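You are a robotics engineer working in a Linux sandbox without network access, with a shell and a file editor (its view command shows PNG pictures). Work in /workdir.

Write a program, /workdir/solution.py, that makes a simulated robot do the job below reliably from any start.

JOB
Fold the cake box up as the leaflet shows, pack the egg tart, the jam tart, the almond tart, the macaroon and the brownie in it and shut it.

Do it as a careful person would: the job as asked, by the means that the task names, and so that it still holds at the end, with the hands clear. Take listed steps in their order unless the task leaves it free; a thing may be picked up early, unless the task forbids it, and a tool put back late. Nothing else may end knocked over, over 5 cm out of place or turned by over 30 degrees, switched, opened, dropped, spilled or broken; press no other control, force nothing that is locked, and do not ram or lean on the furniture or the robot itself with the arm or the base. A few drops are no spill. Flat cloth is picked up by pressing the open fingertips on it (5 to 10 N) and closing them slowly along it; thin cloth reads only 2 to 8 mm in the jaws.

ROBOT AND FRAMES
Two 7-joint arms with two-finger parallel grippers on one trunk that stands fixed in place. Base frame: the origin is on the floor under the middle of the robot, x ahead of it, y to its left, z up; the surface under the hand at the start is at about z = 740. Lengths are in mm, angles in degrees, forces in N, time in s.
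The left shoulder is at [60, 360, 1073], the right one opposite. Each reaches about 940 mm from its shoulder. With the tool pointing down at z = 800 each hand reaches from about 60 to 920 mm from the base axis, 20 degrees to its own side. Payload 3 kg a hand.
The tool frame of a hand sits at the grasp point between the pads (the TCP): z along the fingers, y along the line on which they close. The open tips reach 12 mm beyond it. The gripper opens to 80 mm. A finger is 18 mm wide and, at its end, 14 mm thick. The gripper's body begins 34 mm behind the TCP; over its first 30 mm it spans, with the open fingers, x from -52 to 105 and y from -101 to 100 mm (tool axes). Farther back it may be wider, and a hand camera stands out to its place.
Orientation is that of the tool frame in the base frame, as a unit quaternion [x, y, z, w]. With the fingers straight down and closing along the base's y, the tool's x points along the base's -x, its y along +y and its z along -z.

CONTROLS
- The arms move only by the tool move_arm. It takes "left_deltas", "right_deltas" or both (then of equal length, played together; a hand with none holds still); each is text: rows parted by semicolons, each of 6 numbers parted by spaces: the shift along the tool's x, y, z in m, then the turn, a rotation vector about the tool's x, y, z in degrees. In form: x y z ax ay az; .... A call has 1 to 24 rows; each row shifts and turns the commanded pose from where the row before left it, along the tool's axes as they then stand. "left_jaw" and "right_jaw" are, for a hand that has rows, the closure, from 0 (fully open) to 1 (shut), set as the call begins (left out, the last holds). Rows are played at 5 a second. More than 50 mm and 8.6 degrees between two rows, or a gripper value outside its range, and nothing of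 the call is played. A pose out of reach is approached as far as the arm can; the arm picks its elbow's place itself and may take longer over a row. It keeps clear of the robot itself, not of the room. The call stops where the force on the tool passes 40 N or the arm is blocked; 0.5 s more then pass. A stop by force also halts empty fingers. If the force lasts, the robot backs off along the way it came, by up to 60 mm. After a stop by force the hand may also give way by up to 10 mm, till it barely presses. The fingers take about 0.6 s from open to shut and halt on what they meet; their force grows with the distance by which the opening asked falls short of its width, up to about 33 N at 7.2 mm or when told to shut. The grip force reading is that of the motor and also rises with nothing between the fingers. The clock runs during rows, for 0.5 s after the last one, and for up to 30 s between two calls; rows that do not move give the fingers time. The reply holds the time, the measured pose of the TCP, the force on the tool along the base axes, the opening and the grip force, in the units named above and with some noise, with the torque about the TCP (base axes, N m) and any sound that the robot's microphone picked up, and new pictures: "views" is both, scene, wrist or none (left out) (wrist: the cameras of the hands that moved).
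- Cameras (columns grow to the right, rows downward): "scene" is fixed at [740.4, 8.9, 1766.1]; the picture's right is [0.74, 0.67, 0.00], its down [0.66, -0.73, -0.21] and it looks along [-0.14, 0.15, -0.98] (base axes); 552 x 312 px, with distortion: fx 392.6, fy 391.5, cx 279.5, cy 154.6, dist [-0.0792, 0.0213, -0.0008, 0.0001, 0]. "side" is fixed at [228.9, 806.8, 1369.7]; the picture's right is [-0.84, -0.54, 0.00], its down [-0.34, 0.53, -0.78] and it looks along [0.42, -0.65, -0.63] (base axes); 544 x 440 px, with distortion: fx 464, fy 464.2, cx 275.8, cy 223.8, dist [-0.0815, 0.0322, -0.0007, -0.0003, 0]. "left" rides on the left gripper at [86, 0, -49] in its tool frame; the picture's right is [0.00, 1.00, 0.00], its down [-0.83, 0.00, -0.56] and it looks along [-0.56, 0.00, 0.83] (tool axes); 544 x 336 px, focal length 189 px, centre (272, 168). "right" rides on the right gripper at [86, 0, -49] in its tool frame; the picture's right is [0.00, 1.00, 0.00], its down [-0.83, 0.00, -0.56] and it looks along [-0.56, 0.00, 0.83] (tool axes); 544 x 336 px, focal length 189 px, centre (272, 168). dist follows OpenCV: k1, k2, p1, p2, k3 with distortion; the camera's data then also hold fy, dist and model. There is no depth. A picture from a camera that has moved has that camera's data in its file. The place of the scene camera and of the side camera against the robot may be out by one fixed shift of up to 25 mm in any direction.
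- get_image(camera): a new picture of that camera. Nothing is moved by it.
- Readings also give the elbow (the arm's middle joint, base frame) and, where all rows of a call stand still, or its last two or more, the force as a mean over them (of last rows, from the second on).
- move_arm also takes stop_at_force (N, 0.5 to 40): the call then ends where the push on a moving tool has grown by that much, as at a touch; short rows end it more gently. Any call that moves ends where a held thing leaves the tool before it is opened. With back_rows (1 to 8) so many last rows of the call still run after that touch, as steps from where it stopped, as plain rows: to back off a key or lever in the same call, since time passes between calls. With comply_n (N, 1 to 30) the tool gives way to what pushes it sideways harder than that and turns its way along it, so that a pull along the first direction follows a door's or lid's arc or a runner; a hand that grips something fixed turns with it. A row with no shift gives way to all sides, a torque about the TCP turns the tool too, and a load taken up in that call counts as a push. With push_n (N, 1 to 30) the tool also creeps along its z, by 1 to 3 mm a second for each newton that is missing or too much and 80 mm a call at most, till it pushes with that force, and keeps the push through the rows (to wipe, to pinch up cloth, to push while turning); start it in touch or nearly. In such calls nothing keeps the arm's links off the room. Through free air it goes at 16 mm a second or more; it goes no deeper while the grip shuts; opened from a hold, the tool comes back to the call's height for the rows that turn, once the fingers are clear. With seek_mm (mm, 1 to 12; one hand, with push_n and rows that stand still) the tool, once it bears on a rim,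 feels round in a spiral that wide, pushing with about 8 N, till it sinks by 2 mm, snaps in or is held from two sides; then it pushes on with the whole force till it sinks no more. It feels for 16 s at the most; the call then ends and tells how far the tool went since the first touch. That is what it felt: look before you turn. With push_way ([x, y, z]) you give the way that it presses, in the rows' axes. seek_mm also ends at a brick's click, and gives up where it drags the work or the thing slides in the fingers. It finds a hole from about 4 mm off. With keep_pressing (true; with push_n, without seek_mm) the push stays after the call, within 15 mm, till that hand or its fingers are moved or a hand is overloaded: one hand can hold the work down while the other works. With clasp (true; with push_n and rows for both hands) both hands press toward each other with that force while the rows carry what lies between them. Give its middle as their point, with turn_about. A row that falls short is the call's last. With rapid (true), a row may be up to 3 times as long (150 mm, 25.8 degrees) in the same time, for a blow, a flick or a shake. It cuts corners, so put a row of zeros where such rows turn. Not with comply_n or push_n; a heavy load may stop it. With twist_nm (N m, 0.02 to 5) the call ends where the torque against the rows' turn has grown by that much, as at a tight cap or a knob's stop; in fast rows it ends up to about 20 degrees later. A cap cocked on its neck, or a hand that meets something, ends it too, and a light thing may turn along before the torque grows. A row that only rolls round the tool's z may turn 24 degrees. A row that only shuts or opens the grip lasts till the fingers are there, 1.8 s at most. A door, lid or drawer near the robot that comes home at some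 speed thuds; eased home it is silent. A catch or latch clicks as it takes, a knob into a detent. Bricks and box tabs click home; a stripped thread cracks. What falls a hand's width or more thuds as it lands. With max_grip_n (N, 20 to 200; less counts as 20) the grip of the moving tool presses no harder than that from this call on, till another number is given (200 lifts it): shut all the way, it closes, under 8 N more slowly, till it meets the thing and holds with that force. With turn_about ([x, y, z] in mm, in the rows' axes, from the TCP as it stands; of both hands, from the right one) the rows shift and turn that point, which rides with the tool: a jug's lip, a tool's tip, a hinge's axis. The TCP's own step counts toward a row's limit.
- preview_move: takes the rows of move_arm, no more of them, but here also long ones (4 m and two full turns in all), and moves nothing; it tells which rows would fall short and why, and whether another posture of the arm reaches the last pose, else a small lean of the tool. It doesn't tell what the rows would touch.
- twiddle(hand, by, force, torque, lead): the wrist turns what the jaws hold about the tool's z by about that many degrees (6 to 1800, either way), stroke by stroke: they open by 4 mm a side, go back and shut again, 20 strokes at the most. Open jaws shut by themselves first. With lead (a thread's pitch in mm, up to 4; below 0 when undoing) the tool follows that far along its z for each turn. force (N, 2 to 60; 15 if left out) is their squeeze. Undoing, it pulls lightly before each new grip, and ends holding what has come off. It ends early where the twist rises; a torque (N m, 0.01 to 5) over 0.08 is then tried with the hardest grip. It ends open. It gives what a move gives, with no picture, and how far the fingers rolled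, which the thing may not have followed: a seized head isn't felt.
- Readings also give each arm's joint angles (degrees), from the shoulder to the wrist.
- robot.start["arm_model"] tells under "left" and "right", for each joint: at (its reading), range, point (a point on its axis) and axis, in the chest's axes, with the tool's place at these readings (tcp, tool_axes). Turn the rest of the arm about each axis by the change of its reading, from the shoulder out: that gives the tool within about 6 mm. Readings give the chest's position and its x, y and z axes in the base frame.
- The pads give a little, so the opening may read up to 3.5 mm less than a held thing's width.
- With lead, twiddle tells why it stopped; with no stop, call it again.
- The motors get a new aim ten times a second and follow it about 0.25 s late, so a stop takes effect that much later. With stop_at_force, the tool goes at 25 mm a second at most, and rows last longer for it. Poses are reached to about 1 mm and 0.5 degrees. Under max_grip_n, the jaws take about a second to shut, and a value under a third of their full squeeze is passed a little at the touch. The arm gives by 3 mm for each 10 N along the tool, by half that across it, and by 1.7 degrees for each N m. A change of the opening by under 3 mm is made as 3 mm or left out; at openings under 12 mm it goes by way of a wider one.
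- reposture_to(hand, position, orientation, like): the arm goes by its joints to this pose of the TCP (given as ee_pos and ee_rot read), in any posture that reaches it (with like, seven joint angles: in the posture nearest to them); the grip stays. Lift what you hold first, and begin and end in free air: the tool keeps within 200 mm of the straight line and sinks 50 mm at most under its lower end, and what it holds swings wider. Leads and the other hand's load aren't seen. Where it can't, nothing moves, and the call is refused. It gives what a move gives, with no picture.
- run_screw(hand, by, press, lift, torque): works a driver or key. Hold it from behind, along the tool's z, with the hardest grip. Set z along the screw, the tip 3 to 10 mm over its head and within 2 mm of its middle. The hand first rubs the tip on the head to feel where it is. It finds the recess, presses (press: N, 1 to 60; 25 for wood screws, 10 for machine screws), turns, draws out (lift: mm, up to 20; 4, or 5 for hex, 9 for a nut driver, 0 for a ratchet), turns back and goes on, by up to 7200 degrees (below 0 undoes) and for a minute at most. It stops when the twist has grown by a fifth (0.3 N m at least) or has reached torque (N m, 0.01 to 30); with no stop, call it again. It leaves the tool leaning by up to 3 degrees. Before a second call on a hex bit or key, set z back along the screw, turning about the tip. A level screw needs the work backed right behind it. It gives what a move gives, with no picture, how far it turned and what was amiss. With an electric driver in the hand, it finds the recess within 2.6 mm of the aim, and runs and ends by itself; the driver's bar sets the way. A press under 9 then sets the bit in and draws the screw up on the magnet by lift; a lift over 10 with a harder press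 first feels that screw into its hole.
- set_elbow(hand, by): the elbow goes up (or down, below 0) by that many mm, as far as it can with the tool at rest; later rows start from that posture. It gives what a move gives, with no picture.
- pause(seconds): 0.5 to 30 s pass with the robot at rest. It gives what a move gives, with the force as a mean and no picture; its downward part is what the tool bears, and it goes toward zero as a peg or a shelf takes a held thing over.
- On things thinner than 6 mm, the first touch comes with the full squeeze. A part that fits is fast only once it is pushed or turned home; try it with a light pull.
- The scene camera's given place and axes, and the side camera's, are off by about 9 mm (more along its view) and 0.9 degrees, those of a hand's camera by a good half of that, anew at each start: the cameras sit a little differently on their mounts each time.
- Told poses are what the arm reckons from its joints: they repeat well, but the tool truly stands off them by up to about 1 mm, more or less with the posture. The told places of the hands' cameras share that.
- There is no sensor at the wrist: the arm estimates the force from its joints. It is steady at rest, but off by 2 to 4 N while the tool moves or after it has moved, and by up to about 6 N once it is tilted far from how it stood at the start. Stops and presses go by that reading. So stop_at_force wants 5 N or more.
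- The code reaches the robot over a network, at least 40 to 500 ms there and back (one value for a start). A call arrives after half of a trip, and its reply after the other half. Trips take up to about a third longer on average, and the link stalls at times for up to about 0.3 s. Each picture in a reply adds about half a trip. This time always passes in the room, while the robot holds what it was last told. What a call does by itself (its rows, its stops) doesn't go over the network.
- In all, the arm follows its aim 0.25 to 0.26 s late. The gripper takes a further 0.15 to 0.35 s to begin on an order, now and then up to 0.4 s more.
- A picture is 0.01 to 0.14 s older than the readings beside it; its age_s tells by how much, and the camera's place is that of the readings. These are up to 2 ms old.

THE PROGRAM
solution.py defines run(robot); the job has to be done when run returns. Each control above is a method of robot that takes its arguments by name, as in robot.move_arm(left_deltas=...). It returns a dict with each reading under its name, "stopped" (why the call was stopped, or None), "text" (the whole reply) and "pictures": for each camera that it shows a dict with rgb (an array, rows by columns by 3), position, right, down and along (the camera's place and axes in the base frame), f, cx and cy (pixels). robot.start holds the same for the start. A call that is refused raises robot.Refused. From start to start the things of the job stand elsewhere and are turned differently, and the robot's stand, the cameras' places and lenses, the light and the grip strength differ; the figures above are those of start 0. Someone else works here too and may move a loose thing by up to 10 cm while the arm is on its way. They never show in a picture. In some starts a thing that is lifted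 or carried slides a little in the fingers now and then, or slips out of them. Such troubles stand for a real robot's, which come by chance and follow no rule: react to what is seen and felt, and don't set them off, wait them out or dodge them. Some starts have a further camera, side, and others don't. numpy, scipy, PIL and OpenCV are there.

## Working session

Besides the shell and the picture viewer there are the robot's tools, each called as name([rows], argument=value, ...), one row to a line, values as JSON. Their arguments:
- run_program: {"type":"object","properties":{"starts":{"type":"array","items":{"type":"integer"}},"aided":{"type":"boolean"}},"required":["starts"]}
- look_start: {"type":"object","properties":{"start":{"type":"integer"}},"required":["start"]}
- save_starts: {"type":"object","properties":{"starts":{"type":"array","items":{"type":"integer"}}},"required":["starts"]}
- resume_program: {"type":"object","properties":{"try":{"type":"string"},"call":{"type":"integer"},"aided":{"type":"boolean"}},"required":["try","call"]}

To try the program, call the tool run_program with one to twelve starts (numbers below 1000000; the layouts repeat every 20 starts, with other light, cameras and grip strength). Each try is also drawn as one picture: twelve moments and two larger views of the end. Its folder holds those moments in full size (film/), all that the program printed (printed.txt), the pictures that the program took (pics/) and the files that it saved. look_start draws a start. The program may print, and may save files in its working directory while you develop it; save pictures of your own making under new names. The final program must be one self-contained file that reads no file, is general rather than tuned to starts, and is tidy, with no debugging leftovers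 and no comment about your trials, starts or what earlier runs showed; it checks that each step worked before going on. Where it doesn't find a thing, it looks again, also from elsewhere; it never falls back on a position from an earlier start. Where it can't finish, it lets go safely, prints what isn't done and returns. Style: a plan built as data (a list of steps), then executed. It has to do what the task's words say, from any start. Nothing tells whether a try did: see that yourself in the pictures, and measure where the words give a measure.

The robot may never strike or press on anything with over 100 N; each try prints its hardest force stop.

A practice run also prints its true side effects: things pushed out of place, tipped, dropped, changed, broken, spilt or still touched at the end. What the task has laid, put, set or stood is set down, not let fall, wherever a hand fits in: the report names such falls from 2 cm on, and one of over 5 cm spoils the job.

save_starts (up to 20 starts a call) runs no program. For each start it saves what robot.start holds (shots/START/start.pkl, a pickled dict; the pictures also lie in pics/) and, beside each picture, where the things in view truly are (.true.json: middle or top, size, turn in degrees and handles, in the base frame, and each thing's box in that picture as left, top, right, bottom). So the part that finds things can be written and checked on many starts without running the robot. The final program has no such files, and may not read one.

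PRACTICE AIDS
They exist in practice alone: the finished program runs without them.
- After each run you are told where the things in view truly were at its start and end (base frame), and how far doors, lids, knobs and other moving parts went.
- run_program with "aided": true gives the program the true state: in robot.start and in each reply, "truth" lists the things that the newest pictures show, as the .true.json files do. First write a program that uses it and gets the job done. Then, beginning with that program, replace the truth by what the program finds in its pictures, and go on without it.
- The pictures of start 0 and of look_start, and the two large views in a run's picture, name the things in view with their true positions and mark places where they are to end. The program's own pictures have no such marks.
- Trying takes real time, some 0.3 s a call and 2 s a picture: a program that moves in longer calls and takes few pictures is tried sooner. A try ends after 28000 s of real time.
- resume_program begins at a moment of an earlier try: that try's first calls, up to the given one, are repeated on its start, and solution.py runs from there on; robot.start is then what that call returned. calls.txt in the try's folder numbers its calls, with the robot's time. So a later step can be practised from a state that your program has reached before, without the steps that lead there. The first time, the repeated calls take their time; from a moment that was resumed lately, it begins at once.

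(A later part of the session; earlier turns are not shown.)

run_program(starts=[9,10,11,12,13,14], aided=true)

```text
start 9: the program ran to its end; ended at 1021 s after 557 calls; force stops 0; side effects: none; picture: runs/067_start9/film.png
truly, at the start (base frame, mm): cake box middle [663.0, 216.0, 741.0], turned -3.0 degrees; egg tart middle [609.0, -39.0, 761.0], turned -86.0 degrees; cake box inside top [663.0, 218.0, 743.0], turned -3.0 degrees; jam tart middle [615.0, -122.0, 761.0], turned -82.0 degrees; almond tart middle [694.0, -33.0, 761.0], turned -78.0 degrees; macaroon middle [700.0, -116.0, 762.0], turned -74.0 degrees; brownie middle [782.0, -68.0, 761.0], turned -70.0 degrees; cake box left side middle [553.0, 222.0, 741.0], turned to 0.0 degrees (shut 90.0, open 0.0); cake box back wall middle [669.0, 332.0, 741.0], turned to -0.0 degrees (shut 90.0, open 0.0); cake box left back ear middle [558.0, 337.0, 741.0], turned to 0.0 degrees (shut 90.0, open 0.0); brown pastry board middle [697.0, -74.0, 745.0], turned -86.0 degrees; cake box front wall middle [658.0, 101.0, 741.0], turned to -0.0 degrees (shut 90.0, open 0.0); cake box right side middle [774.0, 211.0, 741.0], turned to 0.0 degrees (shut 90.0, open 0.0); cake box left front ear middle [547.0, 104.0, 741.0], turned to -0.0 degrees (shut 90.0, open 0.0); cake box right back ear middle [779.0, 326.0, 741.0], turned to 0.0 degrees (shut 90.0, open 0.0); cake box wall top middle [657.0, 73.0, 741.0], turned to -0.0 degrees (shut 90.0, open 0.0)
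truly, at the end (base frame, mm): cake box middle [592.0, 153.0, 741.0], turned 1.0 degrees; egg tart middle [548.0, 160.0, 754.0], turned -74.0 degrees; cake box inside top [592.0, 155.0, 743.0], turned 1.0 degrees; jam tart middle [634.0, 161.0, 754.0], turned -76.0 degrees; almond tart middle [590.0, 207.0, 754.0], turned -76.0 degrees; macaroon middle [562.0, 106.0, 755.0], turned -70.0 degrees; brownie middle [626.0, 109.0, 754.0], turned -88.0 degrees; cake box back wall middle [590.0, 246.0, 766.0], turned to 87.5 degrees (shut 90.0, open 0.0); brown pastry board middle [697.0, -74.0, 745.0], turned -86.0 degrees; cake box wall top middle [594.0, 65.0, 790.0], turned to 83.0 degrees (shut 90.0, open 0.0); cake box right back ear middle [650.0, 243.0, 766.0], turned to 89.6 degrees (shut 90.0, open 0.0); cake box left back ear middle [530.0, 240.0, 766.0], turned to 89.4 degrees (shut 90.0, open 0.0); cake box front wall middle [594.0, 62.0, 766.0], turned to 89.4 degrees (shut 90.0, open 0.0); cake box inner wall middle [594.0, 69.0, 767.0], turned to 96.0 degrees (shut 90.0, open 0.0); cake box lid flap middle [594.0, 73.0, 767.0], turned to 86.1 degrees (shut 90.0, open 0.0); cake box left front ear middle [537.0, 64.0, 766.0], turned to 89.6 degrees (shut 90.0, open 0.0)
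truly, parts that move: cake box left side turns from 90 (shut) to 0 (open) degrees: 0 at the start, 0 to 145.3 on the way, 89.7 at the end; cake box back wall turns from 90 (shut) to 0 (open) degrees: -0 at the start, -0.4 to 90.5 on the way, 87.5 at the end; cake box left back ear turns from 90 (shut) to 0 (open) degrees: 0 at the start, -15.7 to 170.3 on the way, 89.4 at the end; cake box front wall turns from 90 (shut) to 0 (open) degrees: -0 at the start, -0 to 90.9 on the way, 89.4 at the end; cake box right side turns from 90 (shut) to 0 (open) degrees: 0 at the start, 0 to 143 on the way, 88.8 at the end; cake box left front ear turns from 90 (shut) to 0 (open) degrees: -0 at the start, -15.6 to 161.4 on the way, 89.6 at the end; cake box right back ear turns from 90 (shut) to 0 (open) degrees: 0 at the start, -11.1 to 172 on the way, 89.6 at the end; cake box wall top turns from 90 (shut) to 0 (open) degrees: -0 at the start, -0 to 97.6 on the way, 83 at the end
done, calls 557

start 10: the program ran to its end; ended at 1150 s after 576 calls; force stops 1, the hardest at 40 N; side effects: none; picture: runs/067_start10/film.png
truly, at the start (base frame, mm): cake box middle [660.0, 58.0, 741.0], turned 0.0 degrees; egg tart middle [615.0, -188.0, 761.0], turned -90.0 degrees; cake box inside top [660.0, 60.0, 743.0], turned 0.0 degrees; jam tart middle [615.0, -272.0, 761.0], turned -86.0 degrees; almond tart middle [700.0, -188.0, 761.0], turned -82.0 degrees; macaroon middle [700.0, -272.0, 762.0], turned -78.0 degrees; brownie middle [785.0, -230.0, 761.0], turned -74.0 degrees; brown pastry board middle [700.0, -230.0, 745.0], turned -90.0 degrees; cake box back wall middle [661.0, 174.0, 741.0], turned to -0.0 degrees (shut 90.0, open 0.0);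 cake box left back ear middle [551.0, 175.0, 741.0], turned to 0.0 degrees (shut 90.0, open 0.0); cake box lid middle [662.0, 285.0, 741.0], turned to 0.0 degrees (shut 90.0, open 0.0); cake box right back ear middle [772.0, 173.0, 741.0], turned to 0.0 degrees (shut 90.0, open 0.0); cake box left lid wing middle [561.0, 289.0, 741.0], turned to 0.0 degrees (shut 90.0, open 0.0); red napkin middle [668.0, -627.0, 768.0], its own corners [[647.0, -597.0, 741.0], [666.0, -751.0, 741.0], [764.0, -563.0, 767.0], [682.0, -478.0, 749.0]], 21% lying open; cake box left side middle [550.0, 59.0, 741.0], turned to 0.0 degrees (shut 90.0, open 0.0); cake box right lid wing middle [763.0, 287.0, 741.0], turned to 0.0 degrees (shut 90.0, open 0.0)
truly, at the end (base frame, mm): cake box middle [597.0, 129.0, 741.0], turned 0.0 degrees; egg tart middle [553.0, 135.0, 754.0], turned -80.0 degrees; cake box inside top [597.0, 131.0, 743.0], turned 0.0 degrees; jam tart middle [638.0, 135.0, 754.0], turned -82.0 degrees; almond tart middle [596.0, 184.0, 754.0], turned -81.0 degrees; macaroon middle [564.0, 79.0, 755.0], turned -77.0 degrees; brownie middle [630.0, 81.0, 754.0], turned -90.0 degrees; cake box wall top middle [597.0, 41.0, 790.0], turned to 87.8 degrees (shut 90.0, open 0.0); cake box back wall middle [596.0, 222.0, 766.0], turned to 87.5 degrees (shut 90.0, open 0.0); cake box front wall middle [597.0, 37.0, 766.0], turned to 89.4 degrees (shut 90.0, open 0.0); cake box left back ear middle [537.0, 217.0, 766.0], turned to 89.4 degrees (shut 90.0, open 0.0); cake box inner wall middle [597.0, 44.0, 766.0], turned to 91.4 degrees (shut 90.0, open 0.0); cake box right back ear middle [656.0, 218.0, 766.0], turned to 89.5 degrees (shut 90.0, open 0.0); cake box lid flap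 middle [597.0, 49.0, 766.0], turned to 86.0 degrees (shut 90.0, open 0.0); cake box right front ear middle [655.0, 41.0, 766.0], turned to 89.6 degrees (shut 90.0, open 0.0); cake box left front ear middle [540.0, 40.0, 766.0], turned to 89.6 degrees (shut 90.0, open 0.0)
truly, parts that move: cake box back wall turns from 90 (shut) to 0 (open) degrees: -0 at the start, -1.8 to 90.5 on the way, 87.5 at the end; cake box left back ear turns from 90 (shut) to 0 (open) degrees: 0 at the start, -12.5 to 171 on the way, 89.4 at the end; cake box lid turns from 90 (shut) to 0 (open) degrees: 0 at the start, -4.9 to 93.7 on the way, 93.7 at the end; cake box right back ear turns from 90 (shut) to 0 (open) degrees: 0 at the start, -10 to 170.3 on the way, 89.5 at the end; cake box left lid wing turns from 90 (shut) to 0 (open) degrees: 0 at the start, 0 to 161.2 on the way, 91.7 at the end; cake box left side turns from 90 (shut) to 0 (open) degrees: 0 at the start, 0 to 143.9 on the way, 89.8 at the end; cake box right lid wing turns from 90 (shut) to 0 (open) degrees: 0 at the start, 0 to 158.6 on the way, 90.7 at the end; cake box inner wall turns from 90 (shut) to 0 (open) degrees: 0 at the start, 0 to 107.5 on the way, 91.4 at the end
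Could not shut the lid: the right arm stopped: stopped in row 3 (left hand): the force on the tool passed its limit at 40 N (the readings are from after the stop); the commanded pose is now the measured one
done, calls 576

start 11: the program ran to its end; ended at 1131 s after 593 calls; force stops 0; side effects: none; picture: runs/067_start11/film.png
truly, at the start (base frame, mm): cake box middle [726.0, 272.0, 741.0], turned -3.0 degrees; egg tart middle [615.0, 12.0, 761.0], turned -90.0 degrees; cake box inside top [726.0, 274.0, 743.0], turned -3.0 degrees; jam tart middle [615.0, -72.0, 761.0], turned -86.0 degrees; almond tart middle [700.0, 12.0, 761.0], turned -82.0 degrees; macaroon middle [700.0, -72.0, 762.0], turned -78.0 degrees; brownie middle [785.0, -30.0, 761.0], turned -74.0 degrees; cake box left side middle [615.0, 279.0, 741.0], turned to 0.0 degrees (shut 90.0, open 0.0); cake box left back ear middle [622.0, 394.0, 741.0], turned to 0.0 degrees (shut 90.0, open 0.0); cake box left front ear middle [609.0, 161.0, 741.0], turned to -0.0 degrees (shut 90.0, open 0.0); cake box back wall middle [732.0, 388.0, 741.0], turned to -0.0 degrees (shut 90.0, open 0.0); cake box front wall middle [719.0, 157.0, 741.0], turned to -0.0 degrees (shut 90.0, open 0.0); brown pastry board middle [700.0, -30.0, 745.0], turned -90.0 degrees; red napkin middle [668.0, -427.0, 768.0], its own corners [[647.0, -397.0, 741.0], [666.0, -551.0, 741.0], [764.0, -363.0, 767.0], [682.0, -278.0, 749.0]], 21% lying open; cake box wall top middle [717.0, 129.0, 741.0], turned to -0.0 degrees (shut 90.0, open 0.0); cake box inner wall middle [716.0, 103.0, 741.0], turned to 0.0 degrees (shut 90.0, open 0.0)
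truly, at the end (base frame, mm): cake box middle [593.0, 195.0, 741.0], turned 0.0 degrees; egg tart middle [548.0, 203.0, 754.0], turned -79.0 degrees; cake box inside top [593.0, 197.0, 743.0], turned 0.0 degrees; jam tart middle [635.0, 202.0, 754.0], turned -83.0 degrees; almond tart middle [593.0, 248.0, 754.0], turned -81.0 degrees; macaroon middle [560.0, 147.0, 755.0], turned -77.0 degrees; brownie middle [626.0, 147.0, 754.0], turned -90.0 degrees; cake box back wall middle [593.0, 288.0, 766.0], turned to 87.5 degrees (shut 90.0, open 0.0); cake box wall top middle [592.0, 107.0, 790.0], turned to 81.3 degrees (shut 90.0, open 0.0); cake box right back ear middle [653.0, 283.0, 766.0], turned to 89.7 degrees (shut 90.0, open 0.0); brown pastry board middle [700.0, -30.0, 745.0], turned -90.0 degrees; cake box left back ear middle [534.0, 284.0, 766.0], turned to 89.4 degrees (shut 90.0, open 0.0); cake box front wall middle [592.0, 104.0, 766.0], turned to 89.5 degrees (shut 90.0, open 0.0); cake box inner wall middle [592.0, 111.0, 767.0], turned to 97.7 degrees (shut 90.0, open 0.0); cake box lid flap middle [592.0, 115.0, 766.0], turned to 86.1 degrees (shut 90.0, open 0.0); cake box left front ear middle [535.0, 107.0, 766.0], turned to 89.6 degrees (shut 90.0, open 0.0)
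truly, parts that move: cake box left side turns from 90 (shut) to 0 (open) degrees: 0 at the start, 0 to 142.9 on the way, 89.7 at the end; cake box left back ear turns from 90 (shut) to 0 (open) degrees: 0 at the start, -10.7 to 167.8 on the way, 89.4 at the end; cake box left front ear turns from 90 (shut) to 0 (open) degrees: -0 at the start, -10.6 to 159.4 on the way, 89.6 at the end; cake box back wall turns from 90 (shut) to 0 (open) degrees: -0 at the start, -0.5 to 90.5 on the way, 87.5 at the end; cake box front wall turns from 90 (shut) to 0 (open) degrees: -0 at the start, -0 to 91 on the way, 89.5 at the end; cake box wall top turns from 90 (shut) to 0 (open) degrees: -0 at the start, -0 to 94.7 on the way, 81.3 at the end; cake box inner wall turns from 90 (shut) to 0 (open) degrees: 0 at the start, 0 to 107.5 on the way, 97.7 at the end; cake box right front ear turns from 90 (shut) to 0 (open) degrees: -0 at the start, -10.6 to 156.1 on the way, 89.6 at the end
Could not fold up the right side: the right side is not up
done, calls 593

start 12: the program ran to its end; ended at 903 s after 532 calls; force stops 0; side effects: none; picture: runs/067_start12/film.png
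truly, at the start (base frame, mm): cake box middle [612.0, 265.0, 741.0], turned 15.0 degrees; egg tart middle [584.0, -98.0, 761.0], turned 92.0 degrees; cake box inside top [611.0, 267.0, 743.0], turned 15.0 degrees; jam tart middle [581.0, -14.0, 761.0], turned 96.0 degrees; almond tart middle [500.0, -102.0, 761.0], turned 100.0 degrees; macaroon middle [496.0, -18.0, 762.0], turned 104.0 degrees; brownie middle [413.0, -63.0, 761.0], turned 108.0 degrees; blue saucer middle [670.0, -250.0, 758.0], turned -90.0 degrees; glass holder middle [790.0, -247.0, 775.0], turned -90.0 degrees; brown pastry board middle [498.0, -60.0, 745.0], turned 92.0 degrees; white serving board middle [765.0, -250.0, 745.0], turned -90.0 degrees; cake box left side middle [505.0, 237.0, 741.0], turned to 0.0 degrees (shut 90.0, open 0.0); cake box left back ear middle [475.0, 348.0, 741.0], turned to 0.0 degrees (shut 90.0, open 0.0); tall coffee glass middle [885.0, -270.0, 806.0], turned -90.0 degrees; cake box left front ear middle [535.0, 123.0, 741.0], turned to -0.0 degrees (shut 90.0, open 0.0); cake box inner wall middle [655.0, 101.0, 741.0], turned to 0.0 degrees (shut 90.0, open 0.0)
truly, at the end (base frame, mm): cake box middle [510.0, 178.0, 741.0], turned 1.0 degrees; egg tart middle [465.0, 185.0, 754.0], turned 106.0 degrees; cake box inside top [510.0, 180.0, 743.0], turned 1.0 degrees; jam tart middle [549.0, 185.0, 754.0], turned 171.0 degrees; almond tart middle [508.0, 233.0, 754.0], turned 103.0 degrees; macaroon middle [479.0, 127.0, 755.0], turned 107.0 degrees; brownie middle [545.0, 132.0, 754.0], turned 92.0 degrees; brown pastry board middle [498.0, -60.0, 745.0], turned 92.0 degrees; cake box back wall middle [508.0, 271.0, 766.0], turned to 87.5 degrees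 (shut 90.0, open 0.0); cake box right back ear middle [568.0, 268.0, 766.0], turned to 89.4 degrees (shut 90.0, open 0.0); cake box left back ear middle [448.0, 265.0, 766.0], turned to 89.4 degrees (shut 90.0, open 0.0); cake box wall top middle [512.0, 90.0, 789.0], turned to 92.2 degrees (shut 90.0, open 0.0); cake box front wall middle [513.0, 86.0, 766.0], turned to 89.4 degrees (shut 90.0, open 0.0); cake box inner wall middle [512.0, 93.0, 766.0], turned to 87.0 degrees (shut 90.0, open 0.0); cake box left front ear middle [455.0, 88.0, 766.0], turned to 89.6 degrees (shut 90.0, open 0.0); cake box lid flap middle [512.0, 98.0, 765.0], turned to 85.6 degrees (shut 90.0, open 0.0)
truly, parts that move: cake box left side turns from 90 (shut) to 0 (open) degrees: 0 at the start, 0 to 135.4 on the way, 89.8 at the end; cake box left back ear turns from 90 (shut) to 0 (open) degrees: 0 at the start, -2.1 to 170.1 on the way, 89.4 at the end; cake box left front ear turns from 90 (shut) to 0 (open) degrees: -0 at the start, -2.1 to 160.6 on the way, 89.6 at the end; cake box inner wall turns from 90 (shut) to 0 (open) degrees: 0 at the start, 0 to 108 on the way, 87 at the end; cake box wall top turns from 90 (shut) to 0 (open) degrees: -0 at the start, -0 to 95.1 on the way, 92.2 at the end; cake box front wall turns from 90 (shut) to 0 (open) degrees: -0 at the start, -0 to 91.1 on the way, 89.4 at the end; cake box right front ear turns from 90 (shut) to 0 (open) degrees: -0 at the start, -10.9 to 155.4 on the way, 89.6 at the end; cake box right side turns from 90 (shut) to 0 (open) degrees: 0 at the start, 0 to 143.1 on the way, 88.8 at the end
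done, calls 532

start 13: the program ran to its end; ended at 1283 s after 660 calls; force stops 3, the hardest at 54 N; side effects: none; picture: runs/067_start13/film.png
truly, at the start (base frame, mm): cake box middle [622.0, 159.0, 741.0], turned 3.0 degrees; egg tart middle [467.0, -76.0, 761.0], turned -93.0 degrees; cake box inside top [622.0, 161.0, 743.0], turned 3.0 degrees; jam tart middle [463.0, -160.0, 761.0], turned -89.0 degrees; almond tart middle [552.0, -81.0, 761.0], turned -85.0 degrees; macaroon middle [548.0, -165.0, 762.0], turned -81.0 degrees; brownie middle [635.0, -128.0, 761.0], turned -77.0 degrees; cake box left side middle [512.0, 154.0, 741.0], turned to 0.0 degrees (shut 90.0, open 0.0); blue saucer middle [670.0, -350.0, 758.0], turned -90.0 degrees; cake box left front ear middle [518.0, 37.0, 741.0], turned to -0.0 degrees (shut 90.0, open 0.0); cake box left back ear middle [506.0, 269.0, 741.0], turned to 0.0 degrees (shut 90.0, open 0.0); cake box front wall middle [628.0, 44.0, 741.0], turned to -0.0 degrees (shut 90.0, open 0.0); red napkin middle [518.0, -527.0, 768.0], its own corners [[497.0, -497.0, 741.0], [516.0, -651.0, 741.0], [614.0, -463.0, 767.0], [532.0, -378.0, 749.0]], 21% lying open; cake box wall top middle [629.0, 16.0, 741.0], turned to -0.0 degrees (shut 90.0, open 0.0); cake box back wall middle [617.0, 275.0, 741.0], turned to -0.0 degrees (shut 90.0, open 0.0); cake box inner wall middle [631.0, -10.0, 741.0], turned to 0.0 degrees (shut 90.0, open 0.0)
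truly, at the end (base frame, mm): cake box middle [516.0, 135.0, 741.0], turned 3.0 degrees; egg tart middle [472.0, 139.0, 754.0], turned -81.0 degrees; cake box inside top [516.0, 136.0, 743.0], turned 3.0 degrees; jam tart middle [556.0, 140.0, 754.0], turned -84.0 degrees; almond tart middle [512.0, 185.0, 754.0], turned -82.0 degrees; macaroon middle [484.0, 82.0, 755.0], turned -78.0 degrees; brownie middle [551.0, 86.0, 754.0], turned -87.0 degrees; cake box lid flap middle [507.0, 318.0, 940.0], turned to 57.8 degrees (shut 90.0, open 0.0); cake box lid middle [508.0, 300.0, 843.0], turned to 44.2 degrees (shut 90.0, open 0.0); cake box left lid wing middle [427.0, 279.0, 853.0], turned to 89.7 degrees (shut 90.0, open 0.0); cake box right lid wing middle [590.0, 287.0, 853.0], turned to 91.1 degrees (shut 90.0, open 0.0); brown pastry board middle [550.0, -123.0, 745.0], turned -93.0 degrees; cake box wall top middle [520.0, 46.0, 789.0], turned to 90.9 degrees (shut 90.0, open 0.0); cake box back wall middle [510.0, 248.0, 752.0], turned to 25.5 degrees (shut 90.0, open 0.0); cake box front wall middle [520.0, 43.0, 766.0], turned to 89.4 degrees (shut 90.0, open 0.0); cake box inner wall middle [520.0, 50.0, 766.0], turned to 88.2 degrees (shut 90.0, open 0.0)
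truly, parts that move: cake box left side turns from 90 (shut) to 0 (open) degrees: 0 at the start, 0 to 145.4 on the way, 89.6 at the end; cake box left front ear turns from 90 (shut) to 0 (open) degrees: -0 at the start, -16.5 to 159.4 on the way, 89.6 at the end; cake box left back ear turns from 90 (shut) to 0 (open) degrees: 0 at the start, -16.6 to 171.8 on the way, 90.3 at the end; cake box front wall turns from 90 (shut) to 0 (open) degrees: -0 at the start, -0 to 90.7 on the way, 89.4 at the end; cake box wall top turns from 90 (shut) to 0 (open) degrees: -0 at the start, -0 to 97.4 on the way, 90.9 at the end; cake box back wall turns from 90 (shut) to 0 (open) degrees: -0 at the start, -0.3 to 90.5 on the way, 25.5 at the end; cake box inner wall turns from 90 (shut) to 0 (open) degrees: 0 at the start, 0 to 107.7 on the way, 88.2 at the end; cake box right front ear turns from 90 (shut) to 0 (open) degrees: -0 at the start, -11.3 to 158.6 on the way, 89.6 at the end
Could not shut the lid: the flap does not go in behind the front wall
Could not shut the lid: the left arm stopped: stopped in row 7 (left hand): the force on the tool passed its limit at 54 N (the readings are from after the stop); the commanded pose is now the measured one
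Could not shut the lid: the left arm stopped: stopped in row 16 (left hand): the force on the tool passed its limit at 46 N (the readings are from after the stop); the commanded pose is now the measured one
Could not shut the lid: the left arm stopped: stopped in row 16 (left hand): the force on the tool passed its limit at 47 N (the readings are from after the stop); the commanded pose is now the measured one
FAILED at step 23 call 660

start 14: the program ran to its end; ended at 725 s after 354 calls; force stops 4, the hardest at 43 N; side effects: none; picture: runs/067_start14/film.png
truly, at the start (base frame, mm): cake box middle [598.0, 71.0, 741.0], turned 8.0 degrees; egg tart middle [775.0, -253.0, 761.0], turned 97.0 degrees; cake box inside top [598.0, 73.0, 743.0], turned 8.0 degrees; jam tart middle [765.0, -170.0, 761.0], turned 101.0 degrees; almond tart middle [690.0, -263.0, 761.0], turned 105.0 degrees; macaroon middle [680.0, -180.0, 762.0], turned 109.0 degrees; brownie middle [601.0, -231.0, 761.0], turned 113.0 degrees; cake box back wall middle [582.0, 186.0, 741.0], turned to -0.0 degrees (shut 90.0, open 0.0); cake box left back ear middle [473.0, 170.0, 741.0], turned to 0.0 degrees (shut 90.0, open 0.0); cake box lid middle [567.0, 295.0, 741.0], turned to 0.0 degrees (shut 90.0, open 0.0); cake box right back ear middle [692.0, 200.0, 741.0], turned to 0.0 degrees (shut 90.0, open 0.0); cake box left lid wing middle [467.0, 284.0, 741.0], turned to 0.0 degrees (shut 90.0, open 0.0); cake box right lid wing middle [666.0, 312.0, 741.0], turned to 0.0 degrees (shut 90.0, open 0.0); cake box left side middle [489.0, 56.0, 741.0], turned to 0.0 degrees (shut 90.0, open 0.0); brown pastry board middle [685.0, -221.0, 745.0], turned 97.0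 degrees; cake box right side middle [708.0, 86.0, 741.0], turned to 0.0 degrees (shut 90.0, open 0.0)
truly, at the end (base frame, mm): cake box middle [565.0, 107.0, 742.0], turned -3.0 degrees; egg tart middle [775.0, -253.0, 761.0], turned 97.0 degrees; cake box inside top [566.0, 109.0, 743.0], turned -3.0 degrees; jam tart middle [765.0, -170.0, 761.0], turned 101.0 degrees; almond tart middle [690.0, -263.0, 761.0], turned 105.0 degrees; macaroon middle [680.0, -180.0, 762.0], turned 109.0 degrees; brownie middle [601.0, -231.0, 761.0], turned 113.0 degrees; cake box inner wall middle [560.0, -7.0, 809.0], turned to 2.2 degrees (shut 90.0, open 0.0); cake box wall top middle [560.0, -14.0, 782.0], turned to 50.7 degrees (shut 90.0, open 0.0); cake box lid middle [576.0, 333.0, 741.0], turned to 0.0 degrees (shut 90.0, open 0.0); cake box front wall middle [561.0, 0.0, 760.0], turned to 51.2 degrees (shut 90.0, open 0.0); cake box lid flap middle [580.0, 439.0, 742.0], turned to 0.0 degrees (shut 90.0, open 0.0); cake box right lid wing middle [676.0, 332.0, 742.0], turned to 0.1 degrees (shut 90.0, open 0.0); cake box left lid wing middle [475.0, 341.0, 742.0], turned to 0.1 degrees (shut 90.0, open 0.0); cake box right front ear middle [623.0, 12.0, 770.0], turned to 81.0 degrees (shut 90.0, open 0.0); cake box left front ear middle [500.0, 18.0, 770.0], turned to 83.7 degrees (shut 90.0, open 0.0)
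truly, parts that move: cake box back wall turns from 90 (shut) to 0 (open) degrees: -0 at the start, -0.1 to 0.5 on the way, -0 at the end; cake box left back ear turns from 90 (shut) to 0 (open) degrees: 0 at the start, -9.9 to 171.6 on the way, 90 at the end; cake box lid turns from 90 (shut) to 0 (open) degrees: 0 at the start, 0 to 0.1 on the way, 0 at the end; cake box right back ear turns from 90 (shut) to 0 (open) degrees: 0 at the start, -11.2 to 172 on the way, 89.4 at the end; cake box left lid wing turns from 90 (shut) to 0 (open) degrees: 0 at the start, 0 to 0.1 on the way, 0.1 at the end; cake box right lid wing turns from 90 (shut) to 0 (open) degrees: 0 at the start, 0 to 0.1 on the way, 0.1 at the end; cake box left side turns from 90 (shut) to 0 (open) degrees: 0 at the start, 0 to 142.6 on the way, 80.6 at the end; cake box right side turns from 90 (shut) to 0 (open) degrees: 0 at the start, 0 to 143.1 on the way, 80.5 at the end
Could not fold up the front wall: the right arm stopped: out of reach
Could not lock the inner wall's tabs: the right arm stopped: stopped in row 3 (right hand): the force on the tool passed its limit at 43 N (the readings are from after the stop); the commanded pose is now the measured one
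Could not lock the inner wall's tabs: the right arm stopped: stopped in row 3 (right hand): the force on the tool passed its limit at 43 N (the readings are from after the stop); the commanded pose is now the measured one
Could not lock the inner wall's tabs: the right arm stopped: stopped in row 3 (right hand): the force on the tool passed its limit at 42 N (the readings are from after the stop); the commanded pose is now the measured one
Could not lock the inner wall's tabs: the right arm stopped: stopped in row 2 (right hand): the force on the tool passed its limit at 43 N (the readings are from after the stop); the commanded pose is now the measured one
FAILED at step 12 call 354
```

```bash
cd /workdir && ./sm 067 | cut -c1-150; ./lg 067_start13 23 165 | head -48
```

```text
== 067_start10: 675 lines, last STEP 23 call 519 t1013 shut the lid
  s23 545 r tuck_flap:1464<shut:1476 STOP stopped in row 3 (left hand): the force on the tool passed its li
  s23 PRINT Could not shut the lid: the right arm stopped: stopped in row 3 (left hand): the force on the tool passed its limit at 40 N (the readings 
  s23 LID elevation 170.0 tru [597.0, 124.0, 741.0] 0.0 tilt0 BW=87 FW=89 LB=89 LW=92 LS=90 LID=84 FL=91 RW=91 WT=88
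  s23 LID elevation 181.0 tru [597.0, 129.0, 741.0] 0.0 tilt0 BW=88 FW=89 IW=91 LB=89 LW=92 LS=90 LID=94 RB=90 WT=88
  s23 PRINT done, calls 576
== 067_start11: 696 lines, last STEP 23 call 557 t1042 shut the lid
  s2 PRINT Could not fold up the right side: the right side is not up
  s23 LID elevation 181.0 tru [593.0, 195.0, 741.0] 0.0 tilt0 BW=88 FW=90 LB=89 LW=93 LS=90 LID=94 RB=90 WT=81
  s23 PRINT done, calls 593
== 067_start12: 625 lines, last STEP 23 call 495 t820 shut the lid
  s23 LID elevation 181.0 tru [510.0, 178.0, 741.0] 1.0 tilt0 BW=88 LB=89 LF=90 LW=91 LS=90 LID=94 RB=89 WT=92
  s23 PRINT done, calls 532
== 067_start13: 767 lines, last STEP 23 call 522 t946 shut the lid
  s23 PRINT Could not shut the lid: the flap does not go in behind the front wall
  s23 LID elevation 0.0 tru [509.0, 128.0, 741.0] 2.0 tilt0 BW=51 LB=89 LW=90 LS=90 LID=48 FL=66 RW=92 WT=93
  s23 591 l tuck_flap:1460<shut:1476 STOP stopped in row 7 (left hand): the force on the tool passed its li
  s23 PRINT Could not shut the lid: the left arm stopped: stopped in row 7 (left hand): the force on the tool passed its limit at 54 N (the readings a
  s23 LID elevation 0.0 tru [510.0, 136.0, 741.0] 2.0 tilt0 BW=45 LB=89 LW=90 LS=90 LID=48 FL=66 RW=91 WT=93
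  s23 621 l swing_lid:1443<shut:1475 STOP stopped in row 16 (left hand): the force on the tool passed its l
  s23 PRINT Could not shut the lid: the left arm stopped: stopped in row 16 (left hand): the force on the tool passed its limit at 46 N (the readings 
  s23 LID elevation 0.0 tru [512.0, 135.0, 741.0] 3.0 tilt0 FW=89 LB=90 LW=90 LS=90 LID=42 FL=58 RW=91 WT=92
  s23 652 l swing_lid:1443<shut:1475 STOP stopped in row 16 (left hand): the force on the tool passed its l
  s23 PRINT Could not shut the lid: the left arm stopped: stopped in row 16 (left hand): the force on the tool passed its limit at 47 N (the readings 
  s23 PRINT FAILED at step 23 call 660
== 067_start14: 413 lines, last STEP 12 call 283 t576 lock the inner wall's tabs
  s10 PRINT Could not fold up the front wall: the right arm stopped: out of reach
  s12 292 r lock_front:1227 STOP stopped in row 3 (right hand): the force on the tool passed its l
  s12 PRINT Could not lock the inner wall's tabs: the right arm stopped: stopped in row 3 (right hand): the force on the tool passed its limit at 43 N
  s12 310 r lock_front:1227 STOP stopped in row 3 (right hand): the force on the tool passed its l
  s12 PRINT Could not lock the inner wall's tabs: the right arm stopped: stopped in row 3 (right hand): the force on the tool passed its limit at 43 N
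  s12 328 r lock_front:1227 STOP stopped in row 3 (right hand): the force on the tool passed its l
  s12 PRINT Could not lock the inner wall's tabs: the right arm stopped: stopped in row 3 (right hand): the force on the tool passed its limit at 42 N
  s12 347 r lock_front:1227 STOP stopped in row 2 (right hand): the force on the tool passed its l
  s12 PRINT Could not lock the inner wall's tabs: the right arm stopped: stopped in row 2 (right hand): the force on the tool passed its limit at 43 N
  s12 PRINT FAILED at step 12 call 354
== 067_start9: 652 lines, last STEP 23 call 521 t936 shut the lid
  s23 LID elevation 181.0 tru [592.0, 153.0, 741.0] 1.0 tilt0 BW=88 FW=89 LB=89 LW=93 LS=90 LID=94 RB=90 WT=83
  s23 PRINT done, calls 557
STEP 23 call 522 t946 shut the lid
 523 t948 r pinch:813<prop_lid:1428 n5 p[-87. -30.8 85.9] F[1.7 0.3 0.8] o54/0 
 524 t950 r pinch:814<prop_lid:1428<swing_lid:1438 n4 p[-86.6 -25.3 40.8] F[0.5 2. 1.3] o54/0 
 525 t952 r pinch:816<prop_lid:1428<swing_lid:1438 n4 p[-86.8 -25.6 40.6] F[1. 1.2 1.1] o3/36 
 526 t958 l prop_lid:1430<swing_lid:1438 n24 p[-10.1 343.8 123.1] F[0.1 -1.5 -0.1] o0/25 
 527 t959 l prop_lid:1430<swing_lid:1438 n5 p[-12.2 357.3 52.3] F[0.4 -0.9 -1. ] o0/25 
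 528 t961 r prop_lid:1431<swing_lid:1438<shut:1475 n6 p[-86.4 -33.8 52.9] F[1.3 1.6 -2. ] o3/34 
 529 t963 l prop_lid:1432<swing_lid:1438<shut:1475 n7 p[-12.3 301.7 45.8] F[0.1 -0. -2.1] o0/25 
 530 t965 r set_down:834<prop_lid:1433<swing_lid:1438 n6 p[-86.2 -25.6 41.1] F[0.2 2.3 0.3] o3/35 
 531 t967 r unpinch:848<prop_lid:1434<swing_lid:1438 n1 p[-86.6 -25.5 41. ] F[0.2 1.8 1.1] o40/0 
 532 t968 r unpinch:849<prop_lid:1434<swing_lid:1438 n3 p[-86.6 -33.4 100.4] F[2. 0.6 -1.2] o40/0 
 533 t973 r swing_lid:1441<shut:1475 n24 p[-22.5 -87.2 114.6] F[1.7 0.9 -1.5] o60/0 
 534 t975 r swing_lid:1441<shut:1475 n6 p[-12.4 -95.4 71.9] F[2.9 1.5 -1.2] o60/0 
 535 t978 r bear_down:805<swing_lid:1442<shut:1475 n11 p[-12.7 -96.6 64. ] F[1.4 -1. 22.9] o60/0 
 536 t984 l swing_lid:1443<shut:1475 n24 p[-11.8 151.9 179.5] F[-0.5 -0.7 -2.3] o0/25 
 537 t989 l swing_lid:1443<shut:1475 n24 p[-11.9 2.8 108.7] F[-0. -1.1 0.3] o0/25 
 538 t990 r swing_lid:1445<shut:1475 n3 p[-12.2 -96.3 67.5] F[1.9 0.1 -1.4] o60/0 
 539 t992 r swing_lid:1446<shut:1475 n4 p[-11.5 -159.4 97.1] F[2.6 0.6 -2.1] o60/0 
 540 t998 r park:794<swing_lid:1447 n24 p[-1.6 -224.5 178.1] F[1.4 1.3 -1. ] o60/0 
 541 t999 r park:794<swing_lid:1447 n4 p[0.1 -236.2 189. ] F[1.8 2.3 -0.2] o60/0 
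 542 t1001 r tuck_flap:1455<shut:1476 n4 p[1. -182.9 76.5] F[0. 1.3 0.5] o0/27 
 543 t1002 l tuck_flap:1456<shut:1476 n4 p[-11. -3.5 95.4] F[1.1 -0.4 0. ] o0/26 
 544 t1004 r tuck_flap:1458<shut:1476 n2 p[0.6 -124.6 84.2] F[1.5 -0.3 -1.2] o0/27 
 545 t1007 r tuck_flap:1459<shut:1476 n11 p[0.6 -87.3 71.4] F[0.6 -1.8 -0.3] o0/27 
 546 t1009 l tuck_flap:1460<shut:1476 n7 p[-11.3 -4.8 91.8] F[-4.5 4.1 23. ] o0/25 
 547 t1011 r tuck_flap:1464<shut:1476 n5 p[2.4 -86.2 72.6] F[2.1 -12.7 5.6] o0/27 
 548 t1012 r tuck_flap:1464<shut:1476 n4 p[3.4 -84.1 73. ] F[2. -19.7 7.3] o0/27 
 549 t1014 r tuck_flap:1464<shut:1476 n4 p[4.4 -80.4 73.9] F[1.7 -26.4 9.4] o0/27 
 550 t1016 r tuck_flap:1466<shut:1476 n9 p[0.4 -103.2 72.6] F[1.6 1.5 -0.3] o0/27 
 551 t1018 r tuck_flap:1467<shut:1476 n3 p[0.1 -183.8 96.6] F[1.6 0.8 -0.4] o0/28 
PRINT Could not shut the lid: the flap does not go in behind the front wall
 552 t1019 r release:871<let_go:856 n1 p[-0.2 -183.6 96.8] F[2.3 0.9 -0.7] o0/28 
 553 t1020 r release:872<let_go:856 n6 p[-0.3 -219.5 157.3] F[1.7 1.8 -0.8] o0/28 
 554 t1022 r park:794<let_go:856 n3 p[0.1 -235.6 190.5] F[1.4 0.2 -1.5] o0/27 
 555 t1023 l release:871<let_go:856 n1 p[-9.7 -4.1 91.4] F[-1.5 5.5 21.5] o0/25 
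 556 t1024 l release:872<let_go:856 n6 p[-11.6 38.1 138.7] F[0.6 0.1 -2.3] o0/25 
 557 t1030 l park:794<let_go:856 n24 p[-0.9 220.1 185.1] F[0.9 -0.7 0. ] o0/25 
 558 t1031 l park:794<let_go:856 n2 p[0.3 234.4 189.5] F[2.3 -1.2 0.2] o0/24 
 559 t1034 l picture:877<measure_lid:1485 n14 p[-44.4 -54.6 225.2] F[1. 0.2 0.7] o0/26 
 560 t1034 pic left picture:879<measure_lid:1485<look_at_lid:1491
 561 t1036 l picture:877<measure_lid:1485 n4 p[-43.6 55.3 226. ] F[1.2 -1.4 1.1] o0/25 
 562 t1036 pic left picture:879<measure_lid:1485<look_at_lid:1491
 563 t1040 l park:794<measure_lid:1486 n13 p[-1. 234.6 189.1] F[1.9 -1.5 1.4] o0/26 
LID elevation 0.0 tru [509.0, 128.0, 741.0] 2.0 BW=51 LB=89 LW=90 LS=90 LID=48 FL=66 RW=92 WT=93
 564 t1043 r picture:877<look:889 n14 p[-45.1 -69.4 164.4] F[1. 0.4 0.6] o0/27 
 565 t1043 pic right picture:879<look:889<look_at_lid:1492
LOOK est [510.2, 123.7] 2.2 FW=89 IW=98 LB=85 LF=90 LW=91 LS=90 FL=66 RB=86 RF=90 RW=91 RS=90 WT=82 agree 0.61 cpu 0.1
 tru [509.0, 128.0, 741.0] 2.0 FW=89 IW=86 LF=90 LW=90 LS=90 LID=28 FL=60 RW=92 WT=93
```

```bash
cd /workdir && ./lg 067_start10 23 165 | head -50; echo; ./lg 067_start12 23 165 | sed -n 10,30p
```

```text
STEP 23 call 519 t1013 shut the lid
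 520 t1016 r pinch:813<prop_lid:1428 n5 p[-87.2 -31.3 85.1] F[-0.7 1.4 -1.3] o53/0 
 521 t1018 r pinch:814<prop_lid:1428<swing_lid:1438 n4 p[-86.6 -25.4 40.7] F[-0.2 -0.3 0.3] o53/0 
 522 t1020 r pinch:816<prop_lid:1428<swing_lid:1438 n4 p[-86.7 -25.5 40.5] F[-0. -0.5 0.1] o3/44 
 523 t1025 l prop_lid:1430<swing_lid:1438 n24 p[-10.2 343.1 123.5] F[2.9 -0.7 -1.1] o0/30 
 524 t1027 l prop_lid:1430<swing_lid:1438 n5 p[-11.7 357.3 51.9] F[2.4 -0.4 -1.6] o0/30 
 525 t1029 r prop_lid:1431<swing_lid:1438<shut:1475 n6 p[-86.5 -33.6 52.6] F[-0.7 0.6 -1.8] o3/44 
 526 t1031 l prop_lid:1432<swing_lid:1438<shut:1475 n7 p[-11.7 300.9 46.1] F[2.4 -0.1 -0.9] o0/30 
 527 t1033 r set_down:834<prop_lid:1433<swing_lid:1438 n6 p[-86.9 -25.8 40.5] F[-3.1 2. 2.2] o3/44 
 528 t1035 r unpinch:848<prop_lid:1434<swing_lid:1438 n1 p[-86.9 -25.9 40.5] F[-2.9 1.6 -1. ] o40/0 
 529 t1036 r unpinch:849<prop_lid:1434<swing_lid:1438 n3 p[-87.2 -33.6 99.7] F[1.6 0.9 -1.5] o40/0 
 530 t1042 r swing_lid:1441<shut:1475 n24 p[-23.3 -86.5 115. ] F[-1.1 0. 0.4] o60/0 
 531 t1044 r swing_lid:1441<shut:1475 n6 p[-12.9 -95.7 72.4] F[-1.2 1.6 1. ] o60/0 
 532 t1047 r bear_down:805<swing_lid:1442<shut:1475 n11 p[-12.5 -97.4 64.2] F[1.4 0.2 22. ] o60/0 
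 533 t1053 l swing_lid:1443<shut:1475 n24 p[-12.4 150.9 179.4] F[3. 0.1 -1.6] o0/30 
 534 t1058 l swing_lid:1443<shut:1475 n24 p[-12.1 1.9 108.6] F[2.7 -0.7 -0.3] o0/30 
 535 t1060 r swing_lid:1445<shut:1475 n3 p[-12.1 -96.3 66.5] F[-0.4 2.1 0.1] o60/0 
 536 t1062 r swing_lid:1446<shut:1475 n4 p[-12. -159.5 97. ] F[-1.2 1.6 1.1] o60/0 
 537 t1067 r park:794<swing_lid:1447 n24 p[-1.6 -223.8 178.4] F[0.7 2.2 -0.2] o60/0 
 538 t1069 r park:794<swing_lid:1447 n4 p[0.3 -235.2 188.6] F[0.2 1.8 0. ] o60/0 
 539 t1071 r tuck_flap:1455<shut:1476 n4 p[-0.2 -184.2 76.2] F[-0.1 0. -0.5] o0/33 
 540 t1073 l tuck_flap:1456<shut:1476 n4 p[-11.3 -4.4 95.6] F[1.5 -1.2 -0.5] o0/30 
 541 t1074 r tuck_flap:1458<shut:1476 n2 p[-0.6 -126.5 84.9] F[0.7 0.4 0.4] o0/34 
 542 t1077 r tuck_flap:1459<shut:1476 n11 p[-0.6 -88.8 71.1] F[-0.7 -0.7 2.8] o0/34 
 543 t1079 l tuck_flap:1460<shut:1476 n7 p[-11.6 -5.9 92.3] F[-4.5 3.3 17.3] o0/30 
 544 t1081 r tuck_flap:1464<shut:1476 n5 p[1. -87.5 72.1] F[-0.8 -10.5 6.1] o0/34 
 545 t1082 r tuck_flap:1464<shut:1476 n4 p[0.4 -82.8 71.4] F[-0.2 -0.2 1. ] o0/34 STOP stopped in row 3 (left hand): the force on the tool passed its limit at 40 N (
PRINT Could not shut the lid: the right arm stopped: stopped in row 3 (left hand): the force on the tool passed its limit at 40 N (the readings are from after the st
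 546 t1083 r release:871<let_go:856 n1 p[0.7 -83.9 71.5] F[-0.3 -0.7 1.6] o0/33 
 547 t1085 r release:872<let_go:856 n6 p[0.5 -119.4 132.7] F[1.9 0.8 -2.1] o0/34 
 548 t1087 r park:794<let_go:856 n4 p[-0.5 -236.6 189.9] F[-0.5 0.7 0.2] o0/33 
 549 t1088 l release:871<let_go:856 n1 p[-10.8 -5.7 91.2] F[1.4 -1.3 -1.1] o0/0 
 550 t1090 l release:872<let_go:856 n6 p[-11.4 39.9 144.6] F[1.8 -1.2 -0.4] o0/0 
 551 t1096 l park:794<let_go:856 n24 p[-1.2 222. 190.8] F[1. -0.8 -1. ] o0/0 
 552 t1097 l park:794<let_go:856 n2 p[-0.1 237.6 194.8] F[1.1 -0.8 -1.8] o0/0 
 553 t1101 l picture:877<measure_lid:1485 n14 p[-44.2 -56.1 225.3] F[0.3 -0.2 -0.3] o0/0 
 554 t1101 pic left picture:879<measure_lid:1485<look_at_lid:1491
 555 t1103 l picture:877<measure_lid:1485 n4 p[-44.7 55.5 224.6] F[0.1 -1.5 -0.9] o0/0 
 556 t1103 pic left picture:879<measure_lid:1485<look_at_lid:1491
 557 t1107 l park:794<measure_lid:1486 n13 p[0.4 235.6 189.7] F[0.1 0.1 -1.4] o0/0 
LID elevation 170.0 tru [597.0, 124.0, 741.0] 0.0 BW=87 FW=89 LB=89 LW=92 LS=90 LID=84 FL=91 RW=91 WT=88
 558 t1110 r picture:877<look:889 n14 p[-44.9 -69.7 164.8] F[-0.9 -0.5 -1.1] o0/34 
 559 t1110 pic right picture:879<look:889<look_at_lid:1492
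LOOK est [597.6, 124.3] 0.8 BW=88 FW=89 IW=98 LB=91 LF=90 LW=92 LS=90 LID=82 FL=65 RB=89 RF=90 RW=91 RS=90 WT=82 agree 0.60 cpu 0.1
 tru [597.0, 124.0, 741.0] 0.0 FW=89 IW=91 LF=90 LW=92 LS=90 LID=84 FL=91 RF=90 WT=88
 560 t1114 r park:794<look_at_lid:1493 n14 p[0.9 -234.1 190.3] F[-0.9 1. -1. ] o0/34 
 561 t1116 r tuck_flap:1455<shut:1476 n4 p[-0.4 -183.8 76.1] F[-0.7 0.2 0.5] o0/34 
 562 t1122 l tuck_flap:1456<shut:1476 n24 p[-11.2 26.7 117.7] F[1.9 -0.3 -0.8] o0/0 
 563 t1124 l tuck_flap:1456<shut:1476 n6 p[-12.2 -4.1 95.7] F[0.7 0.7 -1.4] o0/0 
 564 t1125 r tuck_flap:1458<shut:1476 n2 p[-0.1 -126.7 84.5] F[0.8 1.3 -1.3] o0/33 

 504 t839 r unpinch:848<prop_lid:1434<swing_lid:1438 n1 p[-86.2 -25.1 39.7] F[0.7 -0.7 3. ] o40/0 
 505 t840 r unpinch:849<prop_lid:1434<swing_lid:1438 n3 p[-87. -33.1 98.8] F[0.5 -0.6 0. ] o40/0 
 506 t846 r swing_lid:1441<shut:1475 n24 p[-24.1 -85.7 113.9] F[1.6 -1.6 0.2] o60/0 
 507 t848 r swing_lid:1441<shut:1475 n6 p[-12.5 -95.2 71.6] F[1.7 -2.5 2.5] o60/0 
 508 t850 r bear_down:805<swing_lid:1442<shut:1475 n11 p[-12.5 -97. 63.8] F[2.1 -2.5 26.2] o60/0 
 509 t856 l swing_lid:1443<shut:1475 n24 p[-11.9 152.2 179.1] F[-0.8 2. 0.9] o0/20 
 510 t862 l swing_lid:1443<shut:1475 n24 p[-11.7 2.9 108.7] F[-1.6 0.6 2. ] o0/20 
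 511 t863 r swing_lid:1445<shut:1475 n3 p[-11.9 -95.3 66.3] F[1.6 -2.4 1. ] o60/0 
 512 t864 r swing_lid:1446<shut:1475 n4 p[-12.5 -159.5 95.5] F[1.4 -1.5 -0.9] o60/0 
 513 t870 r park:794<swing_lid:1447 n24 p[-1.3 -224. 176.6] F[1.3 -0.1 2. ] o60/0 
 514 t872 r park:794<swing_lid:1447 n4 p[0.7 -234.6 187.9] F[1.5 0.1 0.7] o60/0 
 515 t873 r tuck_flap:1455<shut:1476 n4 p[-0.3 -183.7 75.9] F[1.5 -0.2 1. ] o0/16 
 516 t875 l tuck_flap:1456<shut:1476 n4 p[-11. -3.1 94.9] F[-0.6 0.3 0. ] o0/20 
 517 t876 r tuck_flap:1458<shut:1476 n2 p[-0.5 -125.9 84.9] F[-0.3 -1.7 0. ] o0/16 
 518 t879 r tuck_flap:1459<shut:1476 n11 p[0.1 -88.2 71.4] F[0.2 -2.4 0.4] o0/16 
 519 t880 l tuck_flap:1460<shut:1476 n7 p[-11.1 -4.3 92.5] F[-8. 5.6 24.6] o0/20 
 520 t882 r tuck_flap:1464<shut:1476 n5 p[1.1 -86.8 72.6] F[0.4 -13.7 5. ] o0/16 
 521 t884 r tuck_flap:1464<shut:1476 n4 p[2.4 -84.1 73.5] F[0.9 -21.6 7.6] o0/16 
 522 t885 r tuck_flap:1464<shut:1476 n4 p[0.1 -70.2 71.1] F[2.1 -1.4 1. ] o0/16 
 523 t887 r tuck_flap:1466<shut:1476 n9 p[-0.6 -104. 72.5] F[0.3 0.1 -1.2] o0/16 
 524 t888 r tuck_flap:1467<shut:1476 n3 p[-0.9 -184.1 96.3] F[0.7 0.5 1.1] o0/16 
```

```bash
cd /workdir && ./lg 063_start5 23 190 | grep -A24 "swing_lid:14[0-9]*<shut" | tail -32 | cut -c1-150; for d in runs/06[67]_start*; do echo -n "$d: "; grep -E "tuck_flap" $d/log.txt | head -9 | sed 's/.* \([lr]\) tuck.*F\[\([^]]*\)\].*/\1 \2/' | awk 'NR>=5{printf "%s(%.0f,%.0f) ",$1,$3,$4}'; echo; done
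```

```text
[572.0, 181.0, 741.0] 0.0 FW=90 IW=98 LF=90 LW=91 LID=-1 FL=67 RF=91 RW=90 WT=81
 542 t908 l swing_lid:1422<shut:1455 n24 p[-12. 151.6 180. ] F[-1.5 1. 4. ] o0/24 
[572.0, 181.0, 741.0] 0.0 FW=90 IW=98 LF=90 LW=91 LID=7 FL=67 RF=91 RW=90 WT=81
 544 t913 l swing_lid:1422<shut:1455 n24 p[-12.1 2.5 109.4] F[-0.8 2.1 4.4] o0/24 
[572.0, 181.0, 741.0] 0.0 FW=90 IW=98 LF=90 LW=91 LID=64 FL=67 RF=91 RW=90 WT=81
 546 t914 r swing_lid:1425<shut:1455 n3 p[-12. -95.7 65.5] F[-6. -0.7 -0.3] o60/0 
[572.0, 182.0, 741.0] 0.0 FW=90 IW=98 LF=90 LW=91 LID=64 FL=67 RF=90 RW=90 WT=82
 548 t916 r swing_lid:1426<shut:1455 n4 p[-11.7 -159.2 95.7] F[-5.2 -0.2 0.3] o60/0 
[572.0, 181.0, 741.0] 0.0 FW=90 IW=98 LF=90 LW=91 LS=90 LID=64 FL=67 RW=90 WT=82
 550 t921 r park:781<swing_lid:1427 n24 p[-0.9 -224.2 176.9] F[-2.5 0.2 1.3] o60/0 
 551 t923 r park:781<swing_lid:1427 n4 p[0.4 -234.5 187.8] F[-1.5 1.1 0.7] o60/0 
 552 t924 r tuck_flap:1435<shut:1456 n4 p[-0.1 -183.2 74.2] F[-3.2 1.1 0.5] o0/22 
[572.0, 181.0, 741.0] 0.0 FW=90 IW=98 LW=91 LS=90 LID=64 FL=67 RW=90 WT=82
 554 t926 l tuck_flap:1436<shut:1456 n4 p[-11.3 -4.5 96.2] F[-0.2 0.9 3.8] o0/23 
[572.0, 181.0, 741.0] 0.0 FW=90 IW=98 LW=91 LS=90 LID=73 FL=67 RW=90 WT=82
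 556 t927 r tuck_flap:1438<shut:1456 n2 p[1.3 -126.3 81.9] F[-3.1 -0.4 0.9] o0/22 
[572.0, 181.0, 741.0] 0.0 FW=90 IW=98 LF=90 LW=91 LID=72 FL=67 RF=90 RW=90 WT=82
 558 t930 r tuck_flap:1439<shut:1456 n11 p[0.9 -88.6 69.4] F[-3. -2.2 2.2] o0/22 
[571.0, 190.0, 741.0] 1.0 FW=90 IW=98 LF=90 LW=91 LS=90 LID=79 FL=89 RF=90 WT=82
 560 t932 l tuck_flap:1440<shut:1456 n7 p[-10.8 -5.6 92.6] F[-5.7 2.9 22.8] o0/24 
[571.0, 190.0, 741.0] 1.0 FW=89 IW=98 LF=90 LW=91 LS=90 LID=80 FL=87 RF=90 WT=82
 562 t933 r tuck_flap:1444<shut:1456 n5 p[1.6 -87.2 69.5] F[-3.4 -11. 3.5] o0/22 
[571.0, 190.0, 741.0] 1.0 FW=91 IW=95 LF=90 LW=91 LS=90 LID=80 FL=89 RF=91 WT=84
 564 t935 r tuck_flap:1444<shut:1456 n4 p[0.1 -76.5 68.7] F[-3.3 -0.6 0.4] o0/23 
[571.0, 199.0, 741.0] 0.0 FW=89 IW=92 LF=90 LW=91 LS=90 LID=84 FL=91 RF=90 WT=87
 566 t937 r tuck_flap:1446<shut:1456 n8 p[0.3 -104. 70. ] F[-3.9 1.1 1.8] o0/22 
[571.0, 199.0, 741.0] 0.0 FW=89 IW=92 LF=90 LW=91 LS=90 LID=84 FL=91 RF=90 WT=87
 568 t938 r tuck_flap:1447<shut:1456 n3 p[-0.1 -183.9 94.2] F[-2.3 0.7 1. ] o0/22 
[571.0, 199.0, 741.0] 1.0 FW=89 IW=92 LF=90 LW=91 LS=90 LID=84 FL=91 RW=90 WT=87
 570 t941 l shut:1457 n10 p[-11.2 -11.5 64.4] F[-0.3 0.5 3.2] o0/23 
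[571.0, 199.0, 741.0] 1.0 FW=89 IW=92 LF=90 LW=91 LS=90 LID=93 FL=86 RF=90 WT=87
 572 t943 l shut:1458 n5 p[-11.7 -10.6 115. ] F[-0.1 1.6 2.3] o0/24 
runs/066_start0: l(1,0) r(-1,0) r(1,-1) 
runs/066_start1: l(2,16) r(-11,2) r(-2,-1) r(1,-1) r(0,-1) 
runs/066_start3: l(-1,2) r(2,-2) r(0,-1) 
runs/066_start6: l(4,0) r(1,2) r(1,0) 
runs/066_start7: l(7,19) r(-12,3) r(-0,-0) r(1,0) r(1,2) 
runs/066_start8: l(1,3) r(-1,-2) r(-1,-2) 
runs/067_start10: l(3,17) r(-10,6) r(-0,1) r(0,0) l(-0,-1) 
runs/067_start11: l(4,16) r(-14,4) r(-4,2) r(-1,2) r(-1,2) 
runs/067_start12: l(6,25) r(-14,5) r(-22,8) r(-1,1) r(0,-1) 
runs/067_start13: l(4,23) r(-13,6) r(-20,7) r(-26,9) r(2,-0) 
runs/067_start14: 
runs/067_start9: l(2,18) r(-11,2) r(-2,0) r(-0,0) r(-1,1) 
```

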